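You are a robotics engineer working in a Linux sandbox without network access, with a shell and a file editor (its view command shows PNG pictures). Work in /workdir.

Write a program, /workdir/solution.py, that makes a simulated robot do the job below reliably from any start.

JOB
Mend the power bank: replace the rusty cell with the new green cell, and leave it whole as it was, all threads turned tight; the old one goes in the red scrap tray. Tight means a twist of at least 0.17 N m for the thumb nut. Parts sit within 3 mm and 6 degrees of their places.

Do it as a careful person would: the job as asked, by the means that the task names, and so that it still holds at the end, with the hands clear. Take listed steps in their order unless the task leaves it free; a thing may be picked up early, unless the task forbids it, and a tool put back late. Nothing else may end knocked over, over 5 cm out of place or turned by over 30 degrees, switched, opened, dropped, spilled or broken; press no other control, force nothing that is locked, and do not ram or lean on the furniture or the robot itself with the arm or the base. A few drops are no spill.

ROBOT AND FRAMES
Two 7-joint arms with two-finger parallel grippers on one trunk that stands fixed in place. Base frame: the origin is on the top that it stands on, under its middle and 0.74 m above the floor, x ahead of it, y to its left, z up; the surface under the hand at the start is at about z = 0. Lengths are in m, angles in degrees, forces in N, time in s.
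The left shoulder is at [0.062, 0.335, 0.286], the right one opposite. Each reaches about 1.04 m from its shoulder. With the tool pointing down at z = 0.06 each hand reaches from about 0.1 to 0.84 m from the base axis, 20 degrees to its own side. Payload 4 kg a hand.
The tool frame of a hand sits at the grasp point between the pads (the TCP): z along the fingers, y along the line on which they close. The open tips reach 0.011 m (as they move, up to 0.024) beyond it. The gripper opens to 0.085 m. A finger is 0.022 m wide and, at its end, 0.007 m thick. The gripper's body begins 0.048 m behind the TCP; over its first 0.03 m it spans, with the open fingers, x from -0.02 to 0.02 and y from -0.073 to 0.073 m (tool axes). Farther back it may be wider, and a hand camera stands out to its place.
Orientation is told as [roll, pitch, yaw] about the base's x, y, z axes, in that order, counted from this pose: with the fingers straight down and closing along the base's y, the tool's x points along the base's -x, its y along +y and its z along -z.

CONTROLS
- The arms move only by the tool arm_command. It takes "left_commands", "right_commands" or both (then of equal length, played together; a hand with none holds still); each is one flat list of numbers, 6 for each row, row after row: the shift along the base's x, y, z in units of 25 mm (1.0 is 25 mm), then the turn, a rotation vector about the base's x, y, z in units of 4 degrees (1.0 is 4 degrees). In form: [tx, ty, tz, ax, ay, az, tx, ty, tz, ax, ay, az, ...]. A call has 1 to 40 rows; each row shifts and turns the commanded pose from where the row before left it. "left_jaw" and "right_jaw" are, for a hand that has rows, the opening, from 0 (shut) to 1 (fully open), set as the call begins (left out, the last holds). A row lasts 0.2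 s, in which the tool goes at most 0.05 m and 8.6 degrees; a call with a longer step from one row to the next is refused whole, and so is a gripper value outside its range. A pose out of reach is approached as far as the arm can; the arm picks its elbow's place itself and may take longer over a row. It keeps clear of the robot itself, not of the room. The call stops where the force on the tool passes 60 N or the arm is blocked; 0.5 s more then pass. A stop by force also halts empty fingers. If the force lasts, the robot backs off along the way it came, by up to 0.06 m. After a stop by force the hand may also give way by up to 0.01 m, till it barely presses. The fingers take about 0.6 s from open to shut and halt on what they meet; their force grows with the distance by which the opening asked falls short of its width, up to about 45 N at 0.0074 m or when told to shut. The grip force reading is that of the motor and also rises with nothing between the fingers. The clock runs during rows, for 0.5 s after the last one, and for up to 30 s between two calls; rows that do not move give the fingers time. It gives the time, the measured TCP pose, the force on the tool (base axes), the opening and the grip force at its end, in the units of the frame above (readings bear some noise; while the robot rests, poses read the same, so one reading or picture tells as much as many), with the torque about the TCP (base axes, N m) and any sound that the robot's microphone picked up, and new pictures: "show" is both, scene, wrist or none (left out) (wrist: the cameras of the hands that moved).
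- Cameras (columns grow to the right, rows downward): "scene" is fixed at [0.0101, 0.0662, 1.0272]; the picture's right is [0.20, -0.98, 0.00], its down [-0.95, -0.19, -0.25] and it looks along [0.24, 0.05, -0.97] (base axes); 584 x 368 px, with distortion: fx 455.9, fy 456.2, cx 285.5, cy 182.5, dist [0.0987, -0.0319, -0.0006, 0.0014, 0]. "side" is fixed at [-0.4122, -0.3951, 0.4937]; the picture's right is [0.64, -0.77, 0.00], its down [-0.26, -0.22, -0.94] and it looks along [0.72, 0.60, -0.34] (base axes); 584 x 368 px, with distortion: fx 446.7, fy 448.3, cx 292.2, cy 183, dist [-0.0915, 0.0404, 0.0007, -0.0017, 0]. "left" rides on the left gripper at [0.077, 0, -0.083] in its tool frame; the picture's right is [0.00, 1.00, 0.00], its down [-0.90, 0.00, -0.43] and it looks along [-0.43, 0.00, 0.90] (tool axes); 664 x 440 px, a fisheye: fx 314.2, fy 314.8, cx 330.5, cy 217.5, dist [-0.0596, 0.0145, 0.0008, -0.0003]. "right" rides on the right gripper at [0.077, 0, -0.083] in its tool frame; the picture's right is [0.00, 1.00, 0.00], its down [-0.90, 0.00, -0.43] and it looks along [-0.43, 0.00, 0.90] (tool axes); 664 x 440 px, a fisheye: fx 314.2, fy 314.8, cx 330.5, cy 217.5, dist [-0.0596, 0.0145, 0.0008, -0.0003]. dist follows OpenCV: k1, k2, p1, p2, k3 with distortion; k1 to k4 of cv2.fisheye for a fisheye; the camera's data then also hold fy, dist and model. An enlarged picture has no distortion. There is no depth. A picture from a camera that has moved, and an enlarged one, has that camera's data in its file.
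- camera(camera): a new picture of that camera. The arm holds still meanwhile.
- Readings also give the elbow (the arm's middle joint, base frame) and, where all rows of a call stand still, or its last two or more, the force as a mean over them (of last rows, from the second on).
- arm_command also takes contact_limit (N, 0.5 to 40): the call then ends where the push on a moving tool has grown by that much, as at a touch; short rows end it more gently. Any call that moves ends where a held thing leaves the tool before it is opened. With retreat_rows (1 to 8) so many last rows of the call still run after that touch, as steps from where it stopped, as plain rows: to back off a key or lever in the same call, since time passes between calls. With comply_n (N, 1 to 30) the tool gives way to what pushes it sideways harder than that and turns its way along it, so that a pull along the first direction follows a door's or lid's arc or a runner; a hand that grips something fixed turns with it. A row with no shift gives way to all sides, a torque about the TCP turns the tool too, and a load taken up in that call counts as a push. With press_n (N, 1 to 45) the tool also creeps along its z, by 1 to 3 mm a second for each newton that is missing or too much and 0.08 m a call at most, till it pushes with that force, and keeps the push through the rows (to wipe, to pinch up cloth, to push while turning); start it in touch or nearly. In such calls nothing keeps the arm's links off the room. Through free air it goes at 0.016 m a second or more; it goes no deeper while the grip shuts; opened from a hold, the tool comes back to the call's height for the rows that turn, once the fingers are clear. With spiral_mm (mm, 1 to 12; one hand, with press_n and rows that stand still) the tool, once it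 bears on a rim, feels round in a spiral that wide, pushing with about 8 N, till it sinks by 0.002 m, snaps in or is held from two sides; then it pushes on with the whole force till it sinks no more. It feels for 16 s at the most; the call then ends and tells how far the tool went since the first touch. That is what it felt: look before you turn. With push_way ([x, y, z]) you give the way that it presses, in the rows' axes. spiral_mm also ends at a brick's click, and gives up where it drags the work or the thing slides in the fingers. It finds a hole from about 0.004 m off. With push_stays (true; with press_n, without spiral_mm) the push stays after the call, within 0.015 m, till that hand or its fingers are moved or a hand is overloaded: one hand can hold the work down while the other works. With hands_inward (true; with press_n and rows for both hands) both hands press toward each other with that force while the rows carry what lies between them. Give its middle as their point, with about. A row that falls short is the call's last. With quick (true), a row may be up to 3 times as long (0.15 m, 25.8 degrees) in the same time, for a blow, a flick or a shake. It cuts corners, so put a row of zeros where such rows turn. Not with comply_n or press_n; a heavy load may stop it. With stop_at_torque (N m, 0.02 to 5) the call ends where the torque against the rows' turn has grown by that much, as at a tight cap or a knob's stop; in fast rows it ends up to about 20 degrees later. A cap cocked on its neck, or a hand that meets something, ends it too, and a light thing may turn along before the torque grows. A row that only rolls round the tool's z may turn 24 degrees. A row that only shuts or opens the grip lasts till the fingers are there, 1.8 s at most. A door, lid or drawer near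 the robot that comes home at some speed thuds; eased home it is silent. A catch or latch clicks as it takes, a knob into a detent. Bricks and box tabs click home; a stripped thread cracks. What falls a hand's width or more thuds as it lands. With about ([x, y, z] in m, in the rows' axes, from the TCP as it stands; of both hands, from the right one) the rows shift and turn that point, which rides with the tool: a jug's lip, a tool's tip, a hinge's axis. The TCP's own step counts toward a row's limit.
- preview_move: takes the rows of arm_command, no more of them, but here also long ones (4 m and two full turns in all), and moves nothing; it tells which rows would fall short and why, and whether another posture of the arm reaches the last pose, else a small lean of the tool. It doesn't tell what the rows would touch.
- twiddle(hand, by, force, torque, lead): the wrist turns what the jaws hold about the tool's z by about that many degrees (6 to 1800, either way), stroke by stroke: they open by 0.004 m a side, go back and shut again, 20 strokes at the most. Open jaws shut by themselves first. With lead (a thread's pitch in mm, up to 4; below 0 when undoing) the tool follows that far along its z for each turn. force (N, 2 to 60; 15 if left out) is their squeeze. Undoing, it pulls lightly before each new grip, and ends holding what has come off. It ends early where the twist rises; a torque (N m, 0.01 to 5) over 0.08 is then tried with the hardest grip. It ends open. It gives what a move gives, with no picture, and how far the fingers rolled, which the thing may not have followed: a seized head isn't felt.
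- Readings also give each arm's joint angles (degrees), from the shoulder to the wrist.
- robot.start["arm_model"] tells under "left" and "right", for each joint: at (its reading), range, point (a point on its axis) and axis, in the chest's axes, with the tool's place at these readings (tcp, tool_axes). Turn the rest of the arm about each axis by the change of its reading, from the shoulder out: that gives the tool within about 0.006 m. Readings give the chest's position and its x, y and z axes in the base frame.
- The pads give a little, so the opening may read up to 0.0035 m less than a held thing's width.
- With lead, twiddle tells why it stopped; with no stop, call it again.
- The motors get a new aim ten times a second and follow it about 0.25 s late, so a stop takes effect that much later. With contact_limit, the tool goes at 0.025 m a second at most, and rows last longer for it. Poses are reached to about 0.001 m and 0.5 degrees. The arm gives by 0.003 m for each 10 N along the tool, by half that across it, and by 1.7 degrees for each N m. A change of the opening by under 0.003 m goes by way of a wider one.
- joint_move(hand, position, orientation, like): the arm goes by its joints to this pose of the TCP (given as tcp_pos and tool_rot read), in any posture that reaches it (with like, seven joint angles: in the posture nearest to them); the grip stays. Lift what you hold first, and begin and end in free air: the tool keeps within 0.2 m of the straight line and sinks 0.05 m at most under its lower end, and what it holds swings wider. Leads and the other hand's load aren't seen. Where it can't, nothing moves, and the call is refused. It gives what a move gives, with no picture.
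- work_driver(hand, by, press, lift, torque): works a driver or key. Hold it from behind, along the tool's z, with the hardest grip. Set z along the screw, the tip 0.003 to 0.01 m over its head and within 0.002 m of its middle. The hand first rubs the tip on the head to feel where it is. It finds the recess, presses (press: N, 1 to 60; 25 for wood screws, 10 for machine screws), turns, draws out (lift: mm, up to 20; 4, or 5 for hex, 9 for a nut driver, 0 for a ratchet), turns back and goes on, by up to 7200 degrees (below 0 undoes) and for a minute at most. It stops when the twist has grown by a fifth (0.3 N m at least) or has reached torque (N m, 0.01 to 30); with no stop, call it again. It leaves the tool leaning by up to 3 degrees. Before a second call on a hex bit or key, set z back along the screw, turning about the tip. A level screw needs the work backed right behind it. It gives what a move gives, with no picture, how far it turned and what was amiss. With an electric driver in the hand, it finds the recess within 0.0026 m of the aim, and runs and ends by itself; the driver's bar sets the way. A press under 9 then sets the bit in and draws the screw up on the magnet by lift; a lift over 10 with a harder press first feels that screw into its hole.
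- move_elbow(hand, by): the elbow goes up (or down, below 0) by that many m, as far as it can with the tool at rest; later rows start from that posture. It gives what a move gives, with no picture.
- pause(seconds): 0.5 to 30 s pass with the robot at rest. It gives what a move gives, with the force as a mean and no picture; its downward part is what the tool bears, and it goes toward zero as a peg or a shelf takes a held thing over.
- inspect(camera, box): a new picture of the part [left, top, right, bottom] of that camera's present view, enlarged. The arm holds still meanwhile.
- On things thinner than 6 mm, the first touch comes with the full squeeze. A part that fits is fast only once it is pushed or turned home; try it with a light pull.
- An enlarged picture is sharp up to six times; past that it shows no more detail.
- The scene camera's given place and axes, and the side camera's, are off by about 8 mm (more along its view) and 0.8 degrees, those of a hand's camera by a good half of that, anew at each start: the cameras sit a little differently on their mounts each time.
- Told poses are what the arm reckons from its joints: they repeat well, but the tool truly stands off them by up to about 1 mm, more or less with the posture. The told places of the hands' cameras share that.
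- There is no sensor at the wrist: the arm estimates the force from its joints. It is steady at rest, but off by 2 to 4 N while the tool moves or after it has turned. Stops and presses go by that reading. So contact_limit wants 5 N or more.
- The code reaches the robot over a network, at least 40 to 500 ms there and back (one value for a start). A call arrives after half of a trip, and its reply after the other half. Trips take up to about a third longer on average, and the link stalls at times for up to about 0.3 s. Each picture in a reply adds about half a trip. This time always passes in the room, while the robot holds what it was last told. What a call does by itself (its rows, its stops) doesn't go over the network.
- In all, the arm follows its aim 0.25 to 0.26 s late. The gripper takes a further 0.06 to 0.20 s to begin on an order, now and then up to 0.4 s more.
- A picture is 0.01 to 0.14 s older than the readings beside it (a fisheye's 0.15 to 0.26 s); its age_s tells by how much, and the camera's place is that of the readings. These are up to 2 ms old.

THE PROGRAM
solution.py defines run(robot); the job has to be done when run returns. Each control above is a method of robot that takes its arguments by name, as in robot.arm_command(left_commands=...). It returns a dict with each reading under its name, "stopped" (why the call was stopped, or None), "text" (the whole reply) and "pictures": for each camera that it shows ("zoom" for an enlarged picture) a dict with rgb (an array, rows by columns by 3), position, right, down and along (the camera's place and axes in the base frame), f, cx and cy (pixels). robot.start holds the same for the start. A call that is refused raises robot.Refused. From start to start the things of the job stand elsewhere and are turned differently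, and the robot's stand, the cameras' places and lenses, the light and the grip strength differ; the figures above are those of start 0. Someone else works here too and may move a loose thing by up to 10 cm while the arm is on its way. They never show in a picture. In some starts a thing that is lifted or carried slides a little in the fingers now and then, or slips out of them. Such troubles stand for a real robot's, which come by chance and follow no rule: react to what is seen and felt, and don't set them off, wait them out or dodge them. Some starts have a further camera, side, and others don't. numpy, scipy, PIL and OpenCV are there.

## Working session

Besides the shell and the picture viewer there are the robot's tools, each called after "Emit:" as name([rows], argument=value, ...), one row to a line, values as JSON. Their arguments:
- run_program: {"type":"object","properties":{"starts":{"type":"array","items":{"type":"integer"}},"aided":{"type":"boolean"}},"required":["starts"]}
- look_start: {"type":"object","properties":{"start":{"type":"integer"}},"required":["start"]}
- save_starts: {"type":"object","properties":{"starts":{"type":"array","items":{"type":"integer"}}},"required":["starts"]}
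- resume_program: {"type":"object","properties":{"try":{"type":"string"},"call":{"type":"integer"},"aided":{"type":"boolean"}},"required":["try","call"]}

Start 0 reads:
time: 0.0
left_tcp_pos: [0.4595, 0.4267, 0.2977]
left_tool_rot: [0.0, -0.1, 0.0]
left_contact_force: [0.0, 0.0, 0.0]
left_moment: [0.0, 0.0, 0.0]
left_grip_width: 0.0851
left_finger_force: 0.0
left_joint angles: [16.7, 16.9, 40.9, 91.9, -11.3, 75.5, -154.2]
left_elbow: [0.1832, 0.2999, 0.6869]
right_tcp_pos: [0.375, -0.0333, 0.3218]
right_tool_rot: [0.1, 0.0, 0.0]
right_contact_force: [0.0, 0.0, 0.0]
right_moment: [0.0, 0.0, 0.0]
right_grip_width: 0.0851
right_finger_force: 0.1
right_joint angles: [39.2, 17.2, -5.4, 83.2, 1.6, 79.6, 135.3]
right_elbow: [0.1601, -0.256, 0.6879]
chest position: [0.0, 0.0001, 0.286]
chest axes: [[1.0, 0.0, 0.0], [0.0, 1.0, 0.0], [0.0, 0.0, 1.0]]
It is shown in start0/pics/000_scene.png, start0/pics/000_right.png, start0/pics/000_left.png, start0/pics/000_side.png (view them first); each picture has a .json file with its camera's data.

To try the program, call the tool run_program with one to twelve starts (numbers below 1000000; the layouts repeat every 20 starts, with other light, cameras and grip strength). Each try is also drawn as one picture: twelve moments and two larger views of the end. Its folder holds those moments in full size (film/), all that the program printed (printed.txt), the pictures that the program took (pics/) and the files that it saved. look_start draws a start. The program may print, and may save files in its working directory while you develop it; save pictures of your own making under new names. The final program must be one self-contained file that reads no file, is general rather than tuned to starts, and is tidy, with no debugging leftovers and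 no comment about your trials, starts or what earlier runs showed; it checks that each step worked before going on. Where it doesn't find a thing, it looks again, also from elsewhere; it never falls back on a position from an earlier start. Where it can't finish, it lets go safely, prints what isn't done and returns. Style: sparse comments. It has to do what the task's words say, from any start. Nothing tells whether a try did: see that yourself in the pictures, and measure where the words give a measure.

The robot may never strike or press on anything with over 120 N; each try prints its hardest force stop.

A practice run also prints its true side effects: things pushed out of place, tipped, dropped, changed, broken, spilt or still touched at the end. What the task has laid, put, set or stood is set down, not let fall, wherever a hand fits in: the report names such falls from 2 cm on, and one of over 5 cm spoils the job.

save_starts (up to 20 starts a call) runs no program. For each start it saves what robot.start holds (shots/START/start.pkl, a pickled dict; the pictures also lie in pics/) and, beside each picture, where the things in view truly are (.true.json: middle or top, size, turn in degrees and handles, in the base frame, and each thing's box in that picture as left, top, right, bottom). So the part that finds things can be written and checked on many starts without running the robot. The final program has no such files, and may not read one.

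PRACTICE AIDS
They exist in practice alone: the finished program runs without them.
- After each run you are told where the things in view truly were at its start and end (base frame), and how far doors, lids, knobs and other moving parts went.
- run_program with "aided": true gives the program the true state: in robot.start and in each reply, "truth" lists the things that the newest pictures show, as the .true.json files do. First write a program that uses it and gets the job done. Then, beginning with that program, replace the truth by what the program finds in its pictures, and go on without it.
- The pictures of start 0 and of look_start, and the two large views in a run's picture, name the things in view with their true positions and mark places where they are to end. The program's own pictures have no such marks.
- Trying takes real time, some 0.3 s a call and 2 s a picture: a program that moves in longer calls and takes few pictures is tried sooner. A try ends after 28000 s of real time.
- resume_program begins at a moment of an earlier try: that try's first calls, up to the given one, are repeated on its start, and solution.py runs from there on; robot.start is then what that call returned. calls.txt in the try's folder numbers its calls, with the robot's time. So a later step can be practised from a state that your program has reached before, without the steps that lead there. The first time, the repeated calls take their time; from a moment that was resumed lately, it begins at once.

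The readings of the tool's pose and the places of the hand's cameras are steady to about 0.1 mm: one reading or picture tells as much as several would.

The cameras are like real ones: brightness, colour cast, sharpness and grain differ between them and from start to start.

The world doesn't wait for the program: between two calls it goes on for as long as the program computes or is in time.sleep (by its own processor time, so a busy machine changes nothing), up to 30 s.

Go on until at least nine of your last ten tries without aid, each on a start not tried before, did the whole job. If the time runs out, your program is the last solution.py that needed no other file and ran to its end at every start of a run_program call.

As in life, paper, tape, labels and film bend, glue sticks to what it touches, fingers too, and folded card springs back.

```bash
cd /workdir; ls -laR . | head -60; for f in start0/pics/*.json; do echo $f; cat $f; echo; done; nproc; free -g; python3 -V
```

```text
.:
total 16
drwxr-xr-x  4 agent agent 4096 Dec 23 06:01 .
drwxr-xr-x 22 root  root  4096 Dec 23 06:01 ..
drwxr-xr-x  2 agent agent 4096 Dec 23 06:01 pics
drwxr-xr-x  3 agent agent 4096 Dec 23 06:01 start0

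./pics:
total 8
drwxr-xr-x 2 agent agent 4096 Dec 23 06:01 .
drwxr-xr-x 4 agent agent 4096 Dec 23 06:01 ..

./start0:
total 12
drwxr-xr-x 3 agent agent 4096 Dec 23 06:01 .
drwxr-xr-x 4 agent agent 4096 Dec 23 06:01 ..
drwxr-xr-x 2 agent agent 4096 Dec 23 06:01 pics

./start0/pics:
total 1432
drwxr-xr-x 2 agent agent   4096 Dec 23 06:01 .
drwxr-xr-x 3 agent agent   4096 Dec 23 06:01 ..
-rw-r--r-- 1 agent agent    272 Jan  1  1970 000_left.json
-rw-r--r-- 1 agent agent 453505 Jan  1  1970 000_left.png
-rw-r--r-- 1 agent agent    271 Jan  1  1970 000_right.json
-rw-r--r-- 1 agent agent 354311 Jan  1  1970 000_right.png
-rw-r--r-- 1 agent agent    274 Jan  1  1970 000_scene.json
-rw-r--r-- 1 agent agent 331206 Jan  1  1970 000_scene.png
-rw-r--r-- 1 agent agent    278 Jan  1  1970 000_side.json
-rw-r--r-- 1 agent agent 295976 Jan  1  1970 000_side.png
start0/pics/000_left.json
{"position": [0.383, 0.4267, 0.3806], "right": [0.0011, 1.0, 0.0004], "down": [0.9025, -0.0011, 0.4306], "along": [0.4306, -0.0001, -0.9025], "f": 314.2, "cx": 330.5, "cy": 217.5, "fy": 314.8, "dist": [-0.0596, 0.0145, 0.0008, -0.0003], "model": "fisheye", "age_s": 0.217}
start0/pics/000_right.json
{"position": [0.2977, -0.0329, 0.4048], "right": [0.0006, 1.0, 0.0017], "down": [0.903, -0.0014, 0.4296], "along": [0.4296, 0.0012, -0.903], "f": 314.2, "cx": 330.5, "cy": 217.5, "fy": 314.8, "dist": [-0.0596, 0.0145, 0.0008, -0.0003], "model": "fisheye", "age_s": 0.167}
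start0/pics/000_scene.json
{"position": [0.0101, 0.0662, 1.0272], "right": [0.198, -0.9802, 0.0], "down": [-0.9501, -0.192, -0.2458], "along": [0.2409, 0.0487, -0.9693], "f": 455.9, "cx": 285.5, "cy": 182.5, "fy": 456.2, "dist": [0.0987, -0.0319, -0.0006, 0.0014, 0], "model": "radial", "age_s": 0.09}
start0/pics/000_side.json
{"position": [-0.4122, -0.3951, 0.4937], "right": [0.6399, -0.7684, 0.0], "down": [-0.2609, -0.2173, -0.9406], "along": [0.7228, 0.6019, -0.3396], "f": 446.7, "cx": 292.2, "cy": 183.0, "fy": 448.3, "dist": [-0.0915, 0.0404, 0.0007, -0.0017, 0], "model": "radial", "age_s": 0.11}
2
               total        used        free      shared  buff/cache   available
Mem:               3           0           3           0           0           3
Swap:              0           0           0
Python 3.13.15
```

View /workdir/start0/pics/000_scene.png

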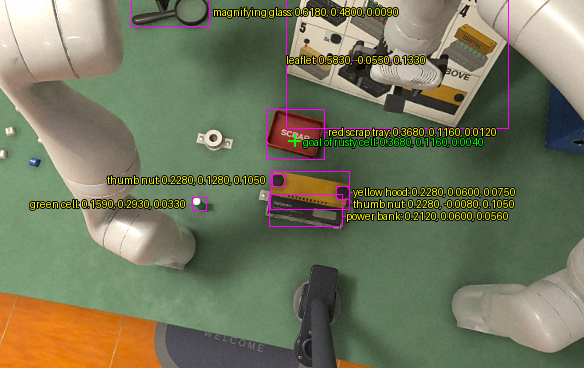

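View /workdir/start0/pics/000_right.png

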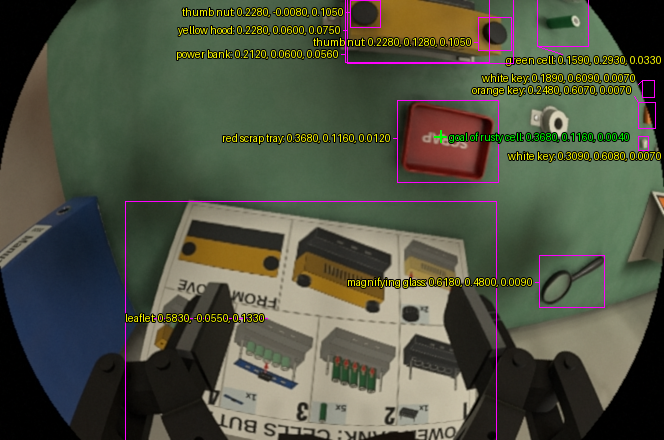

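View /workdir/start0/pics/000_left.png

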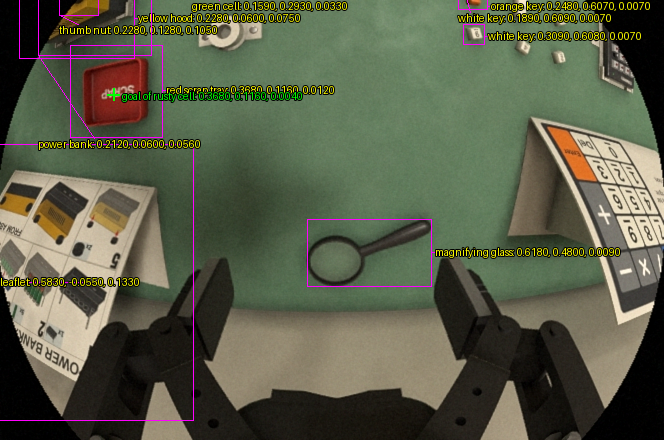

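View /workdir/start0/pics/000_side.png

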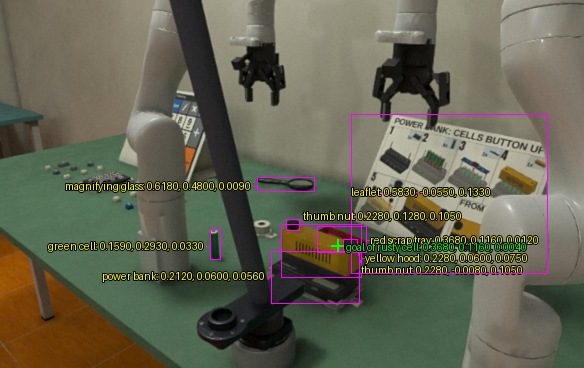

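Emit:
save_starts(starts=[0,1,2,3,4,5,6,7,8,9,10,11,12,13,14,15,16,17,18,19])

```text
shots/0: start.pkl, pics/000_scene.true.json, pics/000_right.true.json, pics/000_left.true.json, pics/000_side.true.json
shots/1: start.pkl, pics/000_scene.true.json, pics/000_right.true.json, pics/000_left.true.json, pics/000_side.true.json
shots/2: start.pkl, pics/000_scene.true.json, pics/000_right.true.json, pics/000_left.true.json, pics/000_side.true.json
shots/3: start.pkl, pics/000_scene.true.json, pics/000_right.true.json, pics/000_left.true.json, pics/000_side.true.json
shots/4: start.pkl, pics/000_scene.true.json, pics/000_right.true.json, pics/000_left.true.json, pics/000_side.true.json
shots/5: start.pkl, pics/000_scene.true.json, pics/000_right.true.json, pics/000_left.true.json, pics/000_side.true.json
shots/6: start.pkl, pics/000_scene.true.json, pics/000_right.true.json, pics/000_left.true.json, pics/000_side.true.json
shots/7: start.pkl, pics/000_scene.true.json, pics/000_right.true.json, pics/000_left.true.json, pics/000_side.true.json
shots/8: start.pkl, pics/000_scene.true.json, pics/000_right.true.json, pics/000_left.true.json, pics/000_side.true.json
shots/9: start.pkl, pics/000_scene.true.json, pics/000_right.true.json, pics/000_left.true.json, pics/000_side.true.json
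shots/10: start.pkl, pics/000_scene.true.json, pics/000_right.true.json, pics/000_left.true.json, pics/000_side.true.json
shots/11: start.pkl, pics/000_scene.true.json, pics/000_right.true.json, pics/000_left.true.json, pics/000_side.true.json
shots/12: start.pkl, pics/000_scene.true.json, pics/000_right.true.json, pics/000_left.true.json, pics/000_side.true.json
shots/13: start.pkl, pics/000_scene.true.json, pics/000_right.true.json, pics/000_left.true.json, pics/000_side.true.json
shots/14: start.pkl, pics/000_scene.true.json, pics/000_right.true.json, pics/000_left.true.json, pics/000_side.true.json
shots/15: start.pkl, pics/000_scene.true.json, pics/000_right.true.json, pics/000_left.true.json, pics/000_side.true.json
shots/16: start.pkl, pics/000_scene.true.json, pics/000_right.true.json, pics/000_left.true.json, pics/000_side.true.json
shots/17: start.pkl, pics/000_scene.true.json, pics/000_right.true.json, pics/000_left.true.json, pics/000_side.true.json
shots/18: start.pkl, pics/000_scene.true.json, pics/000_right.true.json, pics/000_left.true.json, pics/000_side.true.json
shots/19: start.pkl, pics/000_scene.true.json, pics/000_right.true.json, pics/000_left.true.json, pics/000_side.true.json
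```

```bash
cd /workdir; ls -R shots/0; cat shots/0/pics/000_scene.true.json; echo; python3 -c "
import pickle
d=pickle.load(open('shots/0/start.pkl','rb'))
for k,v in d.items():
    if k=='pictures':
        for c,p in v.items(): print(c,{a:(b if a!='rgb' else b.shape) for a,b in p.items()})
    else: print(k,':',v)
"; pip list 2>/dev/null
```

```text
shots/0:
pics
start.pkl

shots/0/pics:
000_left.json
000_left.png
000_left.true.json
000_right.json
000_right.png
000_right.true.json
000_scene.json
000_scene.png
000_scene.true.json
000_side.json
000_side.png
000_side.true.json
{"time_s": 0.0, "things": [{"name": "green cell", "centre": [0.159, 0.293, 0.033], "size": [0.018, 0.018, 0.065], "yaw": -106.0, "tilt": 0, "foot_top_z": [0.0, 0.065], "box": [192, 197, 206, 210]}, {"name": "yellow hood", "centre": [0.228, 0.06, 0.075], "size": [0.16, 0.044, 0.046], "yaw": -90.0, "tilt": 0, "foot_top_z": [0.052, 0.099], "box": [270, 171, 349, 209]}, {"name": "thumb nut", "centre": [0.228, 0.128, 0.105], "size": [0.025, 0.025, 0.013], "yaw": -90.0, "tilt": 0, "foot_top_z": [0.098, 0.111], "box": [272, 174, 284, 186]}, {"name": "thumb nut", "centre": [0.228, -0.008, 0.105], "size": [0.025, 0.025, 0.013], "yaw": -90.0, "tilt": 0, "foot_top_z": [0.098, 0.111], "box": [336, 186, 349, 199]}, {"name": "scrap", "top": [0.368, 0.116, 0.004], "size": [0.114, 0.084], "yaw": -95.0}, {"name": "leaflet", "centre": [0.583, -0.055, 0.133], "size": [0.42, 0.193, 0.265], "yaw": -99.0, "tilt": 0, "foot_top_z": [0.0, 0.265], "box": [286, -9, 508, 128]}, {"name": "magnifying glass", "centre": [0.618, 0.48, 0.009], "size": [0.19, 0.083, 0.018], "yaw": -65.0, "tilt": 0, "foot_top_z": [0.0, 0.018], "handles": [[0.598, 0.523, 0.009]], "box": [131, -7, 209, 26]}, {"name": "red scrap tray", "centre": [0.368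, 0.116, 0.012], "size": [0.12, 0.09, 0.024], "yaw": -95.0, "tilt": 0, "foot_top_z": [0.0, 0.024], "box": [266, 109, 324, 159]}, {"name": "power bank", "centre": [0.212, 0.06, 0.056], "size": [0.16, 0.076, 0.104], "yaw": -90.0, "tilt": 0, "foot_top_z": [0.004, 0.108], "box": [269, 194, 342, 226]}, {"name": "white key", "centre": [0.309, 0.608, 0.007], "size": [0.018, 0.018, 0.014], "yaw": -73.0, "tilt": 0, "foot_top_z": [0.0, 0.014]}, {"name": "orange key", "centre": [0.248, 0.607, 0.007], "size": [0.018, 0.037, 0.014], "yaw": -85.0, "tilt": 0, "foot_top_z": [0.0, 0.014]}, {"name": "white key", "centre": [0.189, 0.609, 0.007], "size": [0.018, 0.018, 0.014], "yaw": -77.0, "tilt": 0, "foot_top_z": [0.0, 0.014]}]}
stopped : None
text : time: 0.0
left_tcp_pos: [0.4595, 0.4267, 0.2977]
left_tool_rot: [0.0, -0.1, 0.0]
left_contact_force: [0.0, 0.0, 0.0]
left_moment: [0.0, 0.0, 0.0]
left_grip_width: 0.0851
left_finger_force: 0.0
left_joint angles: [16.7, 16.9, 40.9, 91.9, -11.3, 75.5, -154.2]
left_elbow: [0.1832, 0.2999, 0.6869]
right_tcp_pos: [0.375, -0.0333, 0.3218]
right_tool_rot: [0.1, 0.0, 0.0]
right_contact_force: [0.0, 0.0, 0.0]
right_moment: [0.0, 0.0, 0.0]
right_grip_width: 0.0851
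right_finger_force: 0.1
right_joint angles: [39.2, 17.2, -5.4, 83.2, 1.6, 79.6, 135.3]
right_elbow: [0.1601, -0.256, 0.6879]
chest position: [0.0, 0.0001, 0.286]
chest axes: [[1.0, 0.0, 0.0], [0.0, 1.0, 0.0], [0.0, 0.0, 1.0]]
time : 0.0
left_tcp_pos : [0.4595, 0.4267, 0.2977]
left_tool_rot : [0.0, -0.1, 0.0]
left_contact_force : [0.0, 0.0, 0.0]
left_moment : [0.0, 0.0, 0.0]
left_grip_width : 0.0851
left_finger_force : 0.0
left_joint angles : [16.7, 16.9, 40.9, 91.9, -11.3, 75.5, -154.2]
left_elbow : [0.1832, 0.2999, 0.6869]
right_tcp_pos : [0.375, -0.0333, 0.3218]
right_tool_rot : [0.1, 0.0, 0.0]
right_contact_force : [0.0, 0.0, 0.0]
right_moment : [0.0, 0.0, 0.0]
right_grip_width : 0.0851
right_finger_force : 0.1
right_joint angles : [39.2, 17.2, -5.4, 83.2, 1.6, 79.6, 135.3]
right_elbow : [0.1601, -0.256, 0.6879]
chest position : [0.0, 0.0001, 0.286]
chest axes : [[1.0, 0.0, 0.0], [0.0, 1.0, 0.0], [0.0, 0.0, 1.0]]
scene {'position': array([0.0101, 0.0662, 1.0272]), 'right': array([ 0.198 , -0.9802,  0.    ]), 'down': array([-0.9501, -0.192 , -0.2458]), 'along': array([ 0.2409,  0.0487, -0.9693]), 'f': 455.9, 'cx': 285.5, 'cy': 182.5, 'fy': 456.2, 'dist': array([ 0.0987, -0.0319, -0.0006,  0.0014,  0.    ]), 'model': 'radial', 'age_s': 0.09, 'rgb': (368, 584, 3)}
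right {'position': array([ 0.2977, -0.0329,  0.4048]), 'right': array([6.0e-04, 1.0e+00, 1.7e-03]), 'down': array([ 0.903 , -0.0014,  0.4296]), 'along': array([ 0.4296,  0.0012, -0.903 ]), 'f': 314.2, 'cx': 330.5, 'cy': 217.5, 'fy': 314.8, 'dist': array([-0.0596,  0.0145,  0.0008, -0.0003]), 'model': 'fisheye', 'age_s': 0.167, 'rgb': (440, 664, 3)}
left {'position': array([0.383 , 0.4267, 0.3806]), 'right': array([1.1e-03, 1.0e+00, 4.0e-04]), 'down': array([ 0.9025, -0.0011,  0.4306]), 'along': array([ 4.306e-01, -1.000e-04, -9.025e-01]), 'f': 314.2, 'cx': 330.5, 'cy': 217.5, 'fy': 314.8, 'dist': array([-0.0596,  0.0145,  0.0008, -0.0003]), 'model': 'fisheye', 'age_s': 0.217, 'rgb': (440, 664, 3)}
side {'position': array([-0.4122, -0.3951,  0.4937]), 'right': array([ 0.6399, -0.7684,  0.    ]), 'down': array([-0.2609, -0.2173, -0.9406]), 'along': array([ 0.7228,  0.6019, -0.3396]), 'f': 446.7, 'cx': 292.2, 'cy': 183.0, 'fy': 448.3, 'dist': array([-0.0915,  0.0404,  0.0007, -0.0017,  0.    ]), 'model': 'radial', 'age_s': 0.11, 'rgb': (368, 584, 3)}
arm_model : {'left': {'at': [16.7, 16.85, 40.86, 91.86, -11.33, 75.47, -154.18], 'range': [[-175.0, 175.0], [-126.0, 126.0], [-175.0, 175.0], [2.0, 145.0], [-175.0, 175.0], [-117.0, 117.0], [-175.0, 175.0]], 'point': [[0.06, 0.33, -0.1283], [0.0615, 0.3351, 0.0], [0.1218, 0.3237, 0.2014], [0.1827, 0.3004, 0.4015], [0.3668, 0.3825, 0.3482], [0.4592, 0.4269, 0.3217], [0.4595, 0.4267, 0.1542]], 'axis': [[0.0, 0.0, -1.0], [0.2873, 0.9578, 0.0], [0.2777, -0.0833, 0.957], [-0.3824, 0.9043, 0.1897], [0.8718, 0.4211, -0.2502], [-0.4351, 0.9004, -0.0005], [0.0009, -0.0001, -1.0]], 'slides': [False, False, False, False, False, False, False], 'tcp': [0.4596, 0.4267, 0.0122], 'tool_axes': [[-1.0, 0.0005, -0.0009], [0.0005, 1.0, -0.0001], [0.0009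, -0.0001, -1.0]]}, 'right': {'at': [39.24, 17.23, -5.36, 83.23, 1.58, 79.55, 135.35], 'range': [[-175.0, 175.0], [-126.0, 126.0], [-175.0, 175.0], [2.0, 145.0], [-175.0, 175.0], [-117.0, 117.0], [-175.0, 175.0]], 'point': [[0.06, -0.33, -0.1283], [0.0634, -0.3342, 0.0], [0.1157, -0.2997, 0.201], [0.1595, -0.2557, 0.4021], [0.3009, -0.1071, 0.3647], [0.3749, -0.0337, 0.3456], [0.3748, -0.0334, 0.1781]], 'axis': [[0.0, 0.0, 1.0], [-0.6326, 0.7745, 0.0], [-0.2294, -0.1874, -0.9551], [-0.6989, 0.7147, 0.0276], [-0.6997, -0.6913, 0.1804], [-0.7027, 0.7115, 0.0006], [-0.0003, -0.0011, 1.0]], 'slides': [False, False, False, False, False, False, False], 'tcp': [0.3749, -0.0332, 0.0361], 'tool_axes': [[-1.0, 0.0001, -0.0003], [0.0001, 1.0, 0.0011], [0.0003, 0.0011, -1.0]]}}
```

```bash
cd /workdir; python3 -c "
import cv2, scipy, numpy; print(cv2.__version__, scipy.__version__, numpy.__version__)
import json,pickle,glob
for s in range(20):
    d=pickle.load(open(f'shots/{s}/start.pkl','rb'))
    th={}
    for f in glob.glob(f'shots/{s}/pics/*.true.json'):
        for t in json.load(open(f))['things']:
            th[(t['name'],tuple(t.get('centre',t.get('top'))))]=t
    print('---',s, d['left_tcp_pos'], d['right_tcp_pos'], list(d['pictures']), d['pictures']['scene']['position'])
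    for k,t in sorted(th.items()):
        if 'key' in k[0] or k[0]=='scrap': continue
        print('   ',k[0],k[1],t['size'],t['yaw'],t.get('tilt'),t.get('foot_top_z'))
"
python3 -c "
import cv2,numpy as np
ims=[cv2.imread(f'/workdir/shots/{s}/pics/000_scene.png') for s in range(20)]
for k in range(2):
    sub=ims[k*10:k*10+10]+[ims[0]*0]*2
    cv2.imwrite(f'/workdir/pics/m{k}.png',np.vstack([np.hstack([cv2.resize(i,(584,368)) for i in sub[r*3:r*3+3]]) for r in range(4)]))
"
```

```text
4.12.0 1.16.1 2.3.5
--- 0 [0.4595, 0.4267, 0.2977] [0.375, -0.0333, 0.3218] ['scene', 'right', 'left', 'side'] [0.0101 0.0662 1.0272]
    green cell (0.159, 0.293, 0.033) [0.018, 0.018, 0.065] -106.0 0 [0.0, 0.065]
    leaflet (0.583, -0.055, 0.133) [0.42, 0.193, 0.265] -99.0 0 [0.0, 0.265]
    magnifying glass (0.618, 0.48, 0.009) [0.19, 0.083, 0.018] -65.0 0 [0.0, 0.018]
    power bank (0.212, 0.06, 0.056) [0.16, 0.076, 0.104] -90.0 0 [0.004, 0.108]
    red scrap tray (0.368, 0.116, 0.012) [0.12, 0.09, 0.024] -95.0 0 [0.0, 0.024]
    thumb nut (0.228, -0.008, 0.105) [0.025, 0.025, 0.013] -90.0 0 [0.098, 0.111]
    thumb nut (0.228, 0.128, 0.105) [0.025, 0.025, 0.013] -90.0 0 [0.098, 0.111]
    yellow hood (0.228, 0.06, 0.075) [0.16, 0.044, 0.046] -90.0 0 [0.052, 0.099]
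--- 1 [0.5407, 0.051, 0.32] [0.4194, -0.4382, 0.3622] ['scene', 'right', 'left', 'side'] [-0.0935 -0.1246  1.3065]
    green cell (0.381, 0.078, 0.033) [0.018, 0.018, 0.065] 70.0 0 [0.0, 0.065]
    leaflet (0.578, -0.111, 0.133) [0.42, 0.193, 0.265] -98.0 0 [0.0, 0.265]
    magnifying glass (0.618, 0.33, 0.009) [0.19, 0.083, 0.018] -65.0 0 [0.0, 0.018]
    red scrap tray (0.314, -0.195, 0.012) [0.12, 0.09, 0.024] 93.0 0 [0.0, 0.024]
    ring binder (0.588, -0.64, 0.159) [0.078, 0.285, 0.318] -90.0 0 [0.0, 0.318]
    thumb nut (0.228, -0.158, 0.105) [0.025, 0.025, 0.013] -90.0 0 [0.098, 0.111]
    thumb nut (0.228, -0.022, 0.105) [0.025, 0.025, 0.013] -90.0 0 [0.098, 0.111]
    yellow hood (0.228, -0.09, 0.075) [0.16, 0.044, 0.046] -90.0 0 [0.052, 0.099]
--- 2 [0.4403, 0.1337, 0.3259] [0.4012, -0.2251, 0.356] ['scene', 'right', 'left', 'side'] [-0.0066 -0.1046  0.9236]
    green cell (0.337, 0.097, 0.033) [0.018, 0.018, 0.065] 116.0 0 [0.0, 0.065]
    leaflet (0.566, -0.098, 0.133) [0.42, 0.193, 0.265] -102.0 0 [0.0, 0.265]
    power bank (0.212, 0.01, 0.056) [0.16, 0.076, 0.104] -90.0 0 [0.004, 0.108]
    red scrap tray (0.318, -0.24, 0.012) [0.12, 0.09, 0.024] -90.0 0 [0.0, 0.024]
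    ring binder (0.588, -0.54, 0.159) [0.078, 0.285, 0.318] -90.0 0 [0.0, 0.318]
    thumb nut (0.228, -0.058, 0.105) [0.025, 0.025, 0.013] -90.0 0 [0.098, 0.111]
    thumb nut (0.228, 0.078, 0.105) [0.025, 0.025, 0.013] -90.0 0 [0.098, 0.111]
    yellow hood (0.228, 0.01, 0.075) [0.16, 0.044, 0.046] -90.0 0 [0.052, 0.099]
--- 3 [0.4152, 0.198, 0.2941] [0.5025, -0.2076, 0.2916] ['scene', 'right', 'left', 'side'] [ 0.0616 -0.1426  0.965 ]
    green cell (0.353, 0.054, 0.033) [0.018, 0.018, 0.065] -60.0 0 [0.0, 0.065]
    leaflet (0.587, 0.03, 0.133) [0.42, 0.193, 0.265] -93.0 0 [0.0, 0.265]
    magnifying glass (0.618, 0.48, 0.009) [0.19, 0.083, 0.018] -65.0 0 [0.0, 0.018]
    power bank (0.212, 0.06, 0.056) [0.16, 0.076, 0.104] -90.0 0 [0.004, 0.108]
    red scrap tray (0.318, -0.19, 0.012) [0.12, 0.09, 0.024] -90.0 0 [0.0, 0.024]
    ring binder (0.588, -0.49, 0.159) [0.078, 0.285, 0.318] -90.0 0 [0.0, 0.318]
    thumb nut (0.228, -0.008, 0.105) [0.025, 0.025, 0.013] -90.0 0 [0.098, 0.111]
    thumb nut (0.228, 0.128, 0.105) [0.025, 0.025, 0.013] -90.0 0 [0.098, 0.111]
    yellow hood (0.228, 0.06, 0.075) [0.16, 0.044, 0.046] -90.0 0 [0.052, 0.099]
--- 4 [0.4583, -0.0403, 0.3613] [0.4113, -0.425, 0.3051] ['scene', 'right', 'left', 'side'] [ 0.0975 -0.0974  0.9954]
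    green cell (0.393, -0.01, 0.033) [0.018, 0.018, 0.065] -79.0 0 [0.0, 0.065]
    leaflet (0.58, -0.101, 0.133) [0.42, 0.193, 0.265] -92.0 0 [0.0, 0.265]
    power bank (0.212, -0.09, 0.056) [0.16, 0.076, 0.104] -90.0 0 [0.004, 0.108]
    red scrap tray (0.318, -0.34, 0.012) [0.12, 0.09, 0.024] -90.0 0 [0.0, 0.024]
    ring binder (0.588, -0.64, 0.159) [0.078, 0.285, 0.318] -90.0 0 [0.0, 0.318]
    thumb nut (0.228, -0.158, 0.105) [0.025, 0.025, 0.013] -90.0 0 [0.098, 0.111]
    thumb nut (0.228, -0.022, 0.105) [0.025, 0.025, 0.013] -90.0 0 [0.098, 0.111]
    yellow hood (0.228, -0.09, 0.075) [0.16, 0.044, 0.046] -90.0 0 [0.052, 0.099]
--- 5 [0.468, 0.2768, 0.3641] [0.5361, -0.0881, 0.2884] ['scene', 'right', 'left', 'side'] [-2.790e-02 -7.000e-04  9.604e-01]
    green cell (0.247, 0.187, 0.033) [0.018, 0.018, 0.065] 111.0 0 [0.0, 0.065]
    leaflet (0.511, 0.132, 0.133) [0.42, 0.193, 0.265] -92.0 0 [0.0, 0.265]
    magnifying glass (0.618, 0.48, 0.009) [0.19, 0.083, 0.018] -65.0 0 [0.0, 0.018]
    power bank (0.212, 0.06, 0.056) [0.16, 0.076, 0.104] -90.0 0 [0.004, 0.108]
    red scrap tray (0.318, -0.19, 0.012) [0.12, 0.09, 0.024] -90.0 0 [0.0, 0.024]
    ring binder (0.588, -0.49, 0.159) [0.078, 0.285, 0.318] -90.0 0 [0.0, 0.318]
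    thumb nut (0.228, -0.008, 0.105) [0.025, 0.025, 0.013] -90.0 0 [0.098, 0.111]
    thumb nut (0.228, 0.128, 0.105) [0.025, 0.025, 0.013] -90.0 0 [0.098, 0.111]
    yellow hood (0.228, 0.06, 0.075) [0.16, 0.044, 0.046] -90.0 0 [0.052, 0.099]
--- 6 [0.4111, 0.2061, 0.3388] [0.4352, -0.149, 0.3084] ['scene', 'right', 'left', 'side'] [-0.0957 -0.1198  0.9029]
    green cell (0.371, 0.011, 0.033) [0.018, 0.018, 0.065] -139.0 0 [0.0, 0.065]
    leaflet (0.537, -0.036, 0.133) [0.42, 0.193, 0.265] -87.0 0 [0.0, 0.265]
    power bank (0.212, 0.06, 0.056) [0.16, 0.076, 0.104] -90.0 0 [0.004, 0.108]
    red scrap tray (0.318, -0.19, 0.012) [0.12, 0.09, 0.024] -90.0 0 [0.0, 0.024]
    ring binder (0.588, -0.49, 0.159) [0.078, 0.285, 0.318] -90.0 0 [0.0, 0.318]
    thumb nut (0.228, -0.008, 0.105) [0.025, 0.025, 0.013] -90.0 0 [0.098, 0.111]
    thumb nut (0.228, 0.128, 0.105) [0.025, 0.025, 0.013] -90.0 0 [0.098, 0.111]
    yellow hood (0.228, 0.06, 0.075) [0.16, 0.044, 0.046] -90.0 0 [0.052, 0.099]
--- 7 [0.5398, 0.0587, 0.2942] [0.5085, -0.4145, 0.3239] ['scene', 'right', 'left', 'side'] [ 0.1275 -0.0754  0.999 ]
    green cell (0.285, -0.165, 0.033) [0.018, 0.018, 0.065] 62.0 0 [0.0, 0.065]
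    leaflet (0.52, -0.117, 0.133) [0.42, 0.193, 0.265] -96.0 0 [0.0, 0.265]
    magnifying glass (0.618, 0.38, 0.009) [0.19, 0.083, 0.018] -65.0 0 [0.0, 0.018]
    power bank (0.212, -0.04, 0.056) [0.16, 0.076, 0.104] -90.0 0 [0.004, 0.108]
    red scrap tray (0.318, -0.29, 0.012) [0.12, 0.09, 0.024] -90.0 0 [0.0, 0.024]
    ring binder (0.588, -0.59, 0.159) [0.078, 0.285, 0.318] -90.0 0 [0.0, 0.318]
    thumb nut (0.228, -0.108, 0.105) [0.025, 0.025, 0.013] -90.0 0 [0.098, 0.111]
    thumb nut (0.228, 0.028, 0.105) [0.025, 0.025, 0.013] -90.0 0 [0.098, 0.111]
    yellow hood (0.228, -0.04, 0.075) [0.16, 0.044, 0.046] -90.0 0 [0.052, 0.099]
--- 8 [0.4396, 0.1349, 0.3002] [0.4628, -0.2854, 0.286] ['scene', 'right', 'left', 'side'] [0.0018 0.0088 0.9552]
    green cell (0.391, 0.202, 0.033) [0.018, 0.018, 0.065] 143.0 0 [0.0, 0.065]
    leaflet (0.516, -0.057, 0.133) [0.42, 0.193, 0.265] -94.0 0 [0.0, 0.265]
    magnifying glass (0.618, 0.38, 0.009) [0.19, 0.083, 0.018] -65.0 0 [0.0, 0.018]
    power bank (0.212, -0.04, 0.056) [0.16, 0.076, 0.104] -90.0 0 [0.004, 0.108]
    red scrap tray (0.318, -0.29, 0.012) [0.12, 0.09, 0.024] -90.0 0 [0.0, 0.024]
    ring binder (0.588, -0.59, 0.159) [0.078, 0.285, 0.318] -90.0 0 [0.0, 0.318]
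    thumb nut (0.228, -0.108, 0.105) [0.025, 0.025, 0.013] -90.0 0 [0.098, 0.111]
    thumb nut (0.228, 0.028, 0.105) [0.025, 0.025, 0.013] -90.0 0 [0.098, 0.111]
    yellow hood (0.228, -0.04, 0.075) [0.16, 0.044, 0.046] -90.0 0 [0.052, 0.099]
--- 9 [0.4589, 0.0155, 0.3747] [0.4644, -0.519, 0.3655] ['scene', 'right', 'left', 'side'] [-0.0556 -0.1417  0.9778]
    green cell (0.3, 0.011, 0.033) [0.018, 0.018, 0.065] 159.0 0 [0.0, 0.065]
    leaflet (0.523, -0.123, 0.133) [0.42, 0.193, 0.265] -73.0 0 [0.0, 0.265]
    power bank (0.212, -0.09, 0.056) [0.16, 0.076, 0.104] -90.0 0 [0.004, 0.108]
    ring binder (0.588, -0.64, 0.159) [0.078, 0.285, 0.318] -90.0 0 [0.0, 0.318]
    thumb nut (0.228, -0.158, 0.105) [0.025, 0.025, 0.013] -90.0 0 [0.098, 0.111]
    thumb nut (0.228, -0.022, 0.105) [0.025, 0.025, 0.013] -90.0 0 [0.098, 0.111]
    yellow hood (0.228, -0.09, 0.075) [0.16, 0.044, 0.046] -90.0 0 [0.052, 0.099]
--- 10 [0.3334, 0.1748, 0.3699] [0.3698, -0.0691, 0.3486] ['scene', 'right', 'left', 'side'] [-0.0045 -0.1289  1.0144]
    green cell (0.113, 0.147, 0.033) [0.018, 0.018, 0.065] 3.0 0 [0.0, 0.065]
    leaflet (0.527, 0.136, 0.133) [0.42, 0.193, 0.265] -89.0 0 [0.0, 0.265]
    power bank (0.212, 0.06, 0.056) [0.16, 0.076, 0.104] -90.0 0 [0.004, 0.108]
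    red scrap tray (0.318, -0.19, 0.012) [0.12, 0.09, 0.024] -90.0 0 [0.0, 0.024]
    thumb nut (0.228, -0.008, 0.105) [0.025, 0.025, 0.013] -90.0 0 [0.098, 0.111]
    thumb nut (0.228, 0.128, 0.105) [0.025, 0.025, 0.013] -90.0 0 [0.098, 0.111]
    yellow hood (0.228, 0.06, 0.075) [0.16, 0.044, 0.046] -90.0 0 [0.052, 0.099]
--- 11 [0.536, 0.0894, 0.2822] [0.4476, -0.3086, 0.3648] ['scene', 'right', 'left', 'side'] [ 0.0415 -0.1752  0.9572]
    green cell (0.197, 0.141, 0.033) [0.018, 0.018, 0.065] 24.0 0 [0.0, 0.065]
    leaflet (0.534, -0.154, 0.133) [0.42, 0.193, 0.265] -76.0 0 [0.0, 0.265]
    magnifying glass (0.618, 0.38, 0.009) [0.19, 0.083, 0.018] -65.0 0 [0.0, 0.018]
    power bank (0.212, -0.04, 0.056) [0.16, 0.076, 0.104] -90.0 0 [0.004, 0.108]
    red scrap tray (0.318, -0.29, 0.012) [0.12, 0.09, 0.024] -90.0 0 [0.0, 0.024]
    ring binder (0.588, -0.59, 0.159) [0.078, 0.285, 0.318] -90.0 0 [0.0, 0.318]
    thumb nut (0.228, -0.108, 0.105) [0.025, 0.025, 0.013] -90.0 0 [0.098, 0.111]
    thumb nut (0.228, 0.028, 0.105) [0.025, 0.025, 0.013] -90.0 0 [0.098, 0.111]
    yellow hood (0.228, -0.04, 0.075) [0.16, 0.044, 0.046] -90.0 0 [0.052, 0.099]
--- 12 [0.4151, 0.3518, 0.3151] [0.3756, -0.0179, 0.321] ['scene', 'right', 'left', 'side'] [0.0086 0.2543 0.9748]
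    green cell (0.35, 0.151, 0.033) [0.018, 0.018, 0.065] -163.0 0 [0.0, 0.065]
    leaflet (0.427, -0.016, 0.133) [0.42, 0.193, 0.265] -132.0 0 [0.0, 0.265]
    power bank (0.192, 0.105, 0.056) [0.16, 0.076, 0.104] -135.0 0 [0.004, 0.108]
    red scrap tray (0.091, -0.147, 0.012) [0.12, 0.09, 0.024] -135.0 0 [0.0, 0.024]
    thumb nut (0.156, 0.045, 0.105) [0.025, 0.025, 0.013] -135.0 0 [0.098, 0.111]
    thumb nut (0.252, 0.141, 0.105) [0.025, 0.025, 0.013] -135.0 0 [0.098, 0.111]
    yellow hood (0.204, 0.093, 0.075) [0.16, 0.044, 0.046] -135.0 0 [0.052, 0.099]
--- 13 [0.4198, 0.1873, 0.2764] [0.4445, -0.1197, 0.306] ['scene', 'right', 'left', 'side'] [-0.039  -0.1773  0.9137]
    green cell (0.345, 0.134, 0.033) [0.018, 0.018, 0.065] 20.0 0 [0.0, 0.065]
    leaflet (0.54, 0.001, 0.133) [0.42, 0.193, 0.265] -95.0 0 [0.0, 0.265]
    magnifying glass (0.618, 0.48, 0.009) [0.19, 0.083, 0.018] -65.0 0 [0.0, 0.018]
    power bank (0.212, 0.06, 0.056) [0.16, 0.076, 0.104] -90.0 0 [0.004, 0.108]
    red scrap tray (0.318, -0.19, 0.012) [0.12, 0.09, 0.024] -90.0 0 [0.0, 0.024]
    ring binder (0.588, -0.49, 0.159) [0.078, 0.285, 0.318] -90.0 0 [0.0, 0.318]
    thumb nut (0.228, -0.008, 0.105) [0.025, 0.025, 0.013] -90.0 0 [0.098, 0.111]
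    thumb nut (0.228, 0.128, 0.105) [0.025, 0.025, 0.013] -90.0 0 [0.098, 0.111]
    yellow hood (0.228, 0.06, 0.075) [0.16, 0.044, 0.046] -90.0 0 [0.052, 0.099]
--- 14 [0.4559, -0.0582, 0.3752] [0.4381, -0.5275, 0.2995] ['scene', 'right', 'left', 'side'] [-0.103   0.3881  0.884 ]
    green cell (0.172, 0.2, 0.033) [0.018, 0.018, 0.065] -50.0 0 [0.0, 0.065]
    leaflet (0.487, -0.213, 0.133) [0.42, 0.193, 0.265] -103.0 0 [0.0, 0.265]
    red scrap tray (0.268, -0.34, 0.012) [0.12, 0.09, 0.024] -90.0 0 [0.0, 0.024]
    ring binder (0.538, -0.64, 0.159) [0.078, 0.285, 0.318] -90.0 0 [0.0, 0.318]
    thumb nut (0.178, -0.158, 0.105) [0.025, 0.025, 0.013] -90.0 0 [0.098, 0.111]
    thumb nut (0.178, -0.022, 0.105) [0.025, 0.025, 0.013] -90.0 0 [0.098, 0.111]
    yellow hood (0.178, -0.09, 0.075) [0.16, 0.044, 0.046] -90.0 0 [0.052, 0.099]
--- 15 [0.4601, 0.0056, 0.3749] [0.4229, -0.3422, 0.3715] ['scene', 'right', 'left', 'side'] [-0.0502 -0.1764  0.9567]
    green cell (0.416, -0.131, 0.033) [0.018, 0.018, 0.065] 174.0 0 [0.0, 0.065]
    leaflet (0.549, 0.01, 0.133) [0.42, 0.193, 0.265] -89.0 0 [0.0, 0.265]
    power bank (0.212, -0.04, 0.056) [0.16, 0.076, 0.104] -90.0 0 [0.004, 0.108]
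    red scrap tray (0.318, -0.29, 0.012) [0.12, 0.09, 0.024] -90.0 0 [0.0, 0.024]
    ring binder (0.588, -0.59, 0.159) [0.078, 0.285, 0.318] -90.0 0 [0.0, 0.318]
    thumb nut (0.228, -0.108, 0.105) [0.025, 0.025, 0.013] -90.0 0 [0.098, 0.111]
    thumb nut (0.228, 0.028, 0.105) [0.025, 0.025, 0.013] -90.0 0 [0.098, 0.111]
    yellow hood (0.228, -0.04, 0.075) [0.16, 0.044, 0.046] -90.0 0 [0.052, 0.099]
--- 16 [0.4737, 0.2668, 0.2873] [0.4522, -0.0814, 0.2849] ['scene', 'right', 'left', 'side'] [0.0628 0.0587 0.9788]
    green cell (0.242, 0.277, 0.033) [0.018, 0.018, 0.065] -106.0 0 [0.0, 0.065]
    leaflet (0.533, -0.019, 0.133) [0.42, 0.193, 0.265] -83.0 0 [0.0, 0.265]
    magnifying glass (0.618, 0.48, 0.009) [0.19, 0.083, 0.018] -65.0 0 [0.0, 0.018]
    power bank (0.212, 0.06, 0.056) [0.16, 0.076, 0.104] -90.0 0 [0.004, 0.108]
    red scrap tray (0.318, -0.19, 0.012) [0.12, 0.09, 0.024] -90.0 0 [0.0, 0.024]
    ring binder (0.588, -0.49, 0.159) [0.078, 0.285, 0.318] -90.0 0 [0.0, 0.318]
    thumb nut (0.228, -0.008, 0.105) [0.025, 0.025, 0.013] -90.0 0 [0.098, 0.111]
    thumb nut (0.228, 0.128, 0.105) [0.025, 0.025, 0.013] -90.0 0 [0.098, 0.111]
    yellow hood (0.228, 0.06, 0.075) [0.16, 0.044, 0.046] -90.0 0 [0.052, 0.099]
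--- 17 [0.539, 0.0676, 0.3062] [0.4346, -0.3274, 0.287] ['scene', 'right', 'left', 'side'] [0.0807 0.1991 0.9668]
    green cell (0.091, -0.032, 0.033) [0.018, 0.018, 0.065] 177.0 0 [0.0, 0.065]
    leaflet (0.568, -0.168, 0.133) [0.42, 0.193, 0.265] -107.0 0 [0.0, 0.265]
    magnifying glass (0.618, 0.38, 0.009) [0.19, 0.083, 0.018] -65.0 0 [0.0, 0.018]
    power bank (0.212, -0.04, 0.056) [0.16, 0.076, 0.104] -90.0 0 [0.004, 0.108]
    red scrap tray (0.269, -0.199, 0.012) [0.12, 0.09, 0.024] 13.0 0 [0.0, 0.024]
    ring binder (0.588, -0.59, 0.159) [0.078, 0.285, 0.318] -90.0 0 [0.0, 0.318]
    thumb nut (0.228, -0.108, 0.105) [0.025, 0.025, 0.013] -90.0 0 [0.098, 0.111]
    thumb nut (0.228, 0.028, 0.105) [0.025, 0.025, 0.013] -90.0 0 [0.098, 0.111]
    yellow hood (0.228, -0.04, 0.075) [0.16, 0.044, 0.046] -90.0 0 [0.052, 0.099]
--- 18 [0.3654, 0.091, 0.346] [0.4775, -0.2592, 0.2893] ['scene', 'right', 'left', 'side'] [ 0.0219 -0.0295  0.9947]
    green cell (0.268, 0.32, 0.033) [0.018, 0.018, 0.065] -52.0 0 [0.0, 0.065]
    leaflet (0.521, -0.123, 0.133) [0.42, 0.193, 0.265] -88.0 0 [0.0, 0.265]
    power bank (0.212, -0.04, 0.056) [0.16, 0.076, 0.104] -90.0 0 [0.004, 0.108]
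    red scrap tray (0.318, -0.29, 0.012) [0.12, 0.09, 0.024] -90.0 0 [0.0, 0.024]
    ring binder (0.588, -0.59, 0.159) [0.078, 0.285, 0.318] -90.0 0 [0.0, 0.318]
    thumb nut (0.228, -0.108, 0.105) [0.025, 0.025, 0.013] -90.0 0 [0.098, 0.111]
    thumb nut (0.228, 0.028, 0.105) [0.025, 0.025, 0.013] -90.0 0 [0.098, 0.111]
    yellow hood (0.228, -0.04, 0.075) [0.16, 0.044, 0.046] -90.0 0 [0.052, 0.099]
--- 19 [0.4463, 0.3099, 0.3702] [0.4508, -0.09, 0.2806] ['scene', 'right', 'left', 'side'] [-0.0056 -0.0952  0.9972]
    green cell (0.341, 0.162, 0.033) [0.018, 0.018, 0.065] 123.0 0 [0.0, 0.065]
    leaflet (0.558, 0.033, 0.133) [0.42, 0.193, 0.265] -90.0 0 [0.0, 0.265]
    magnifying glass (0.618, 0.48, 0.009) [0.19, 0.083, 0.018] -65.0 0 [0.0, 0.018]
    power bank (0.212, 0.06, 0.056) [0.16, 0.076, 0.104] -90.0 0 [0.004, 0.108]
    red scrap tray (0.318, -0.19, 0.012) [0.12, 0.09, 0.024] -90.0 0 [0.0, 0.024]
    ring binder (0.588, -0.49, 0.159) [0.078, 0.285, 0.318] -90.0 0 [0.0, 0.318]
    thumb nut (0.228, -0.008, 0.105) [0.025, 0.025, 0.013] -90.0 0 [0.098, 0.111]
    thumb nut (0.228, 0.128, 0.105) [0.025, 0.025, 0.013] -90.0 0 [0.098, 0.111]
    yellow hood (0.228, 0.06, 0.075) [0.16, 0.044, 0.046] -90.0 0 [0.052, 0.099]
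```

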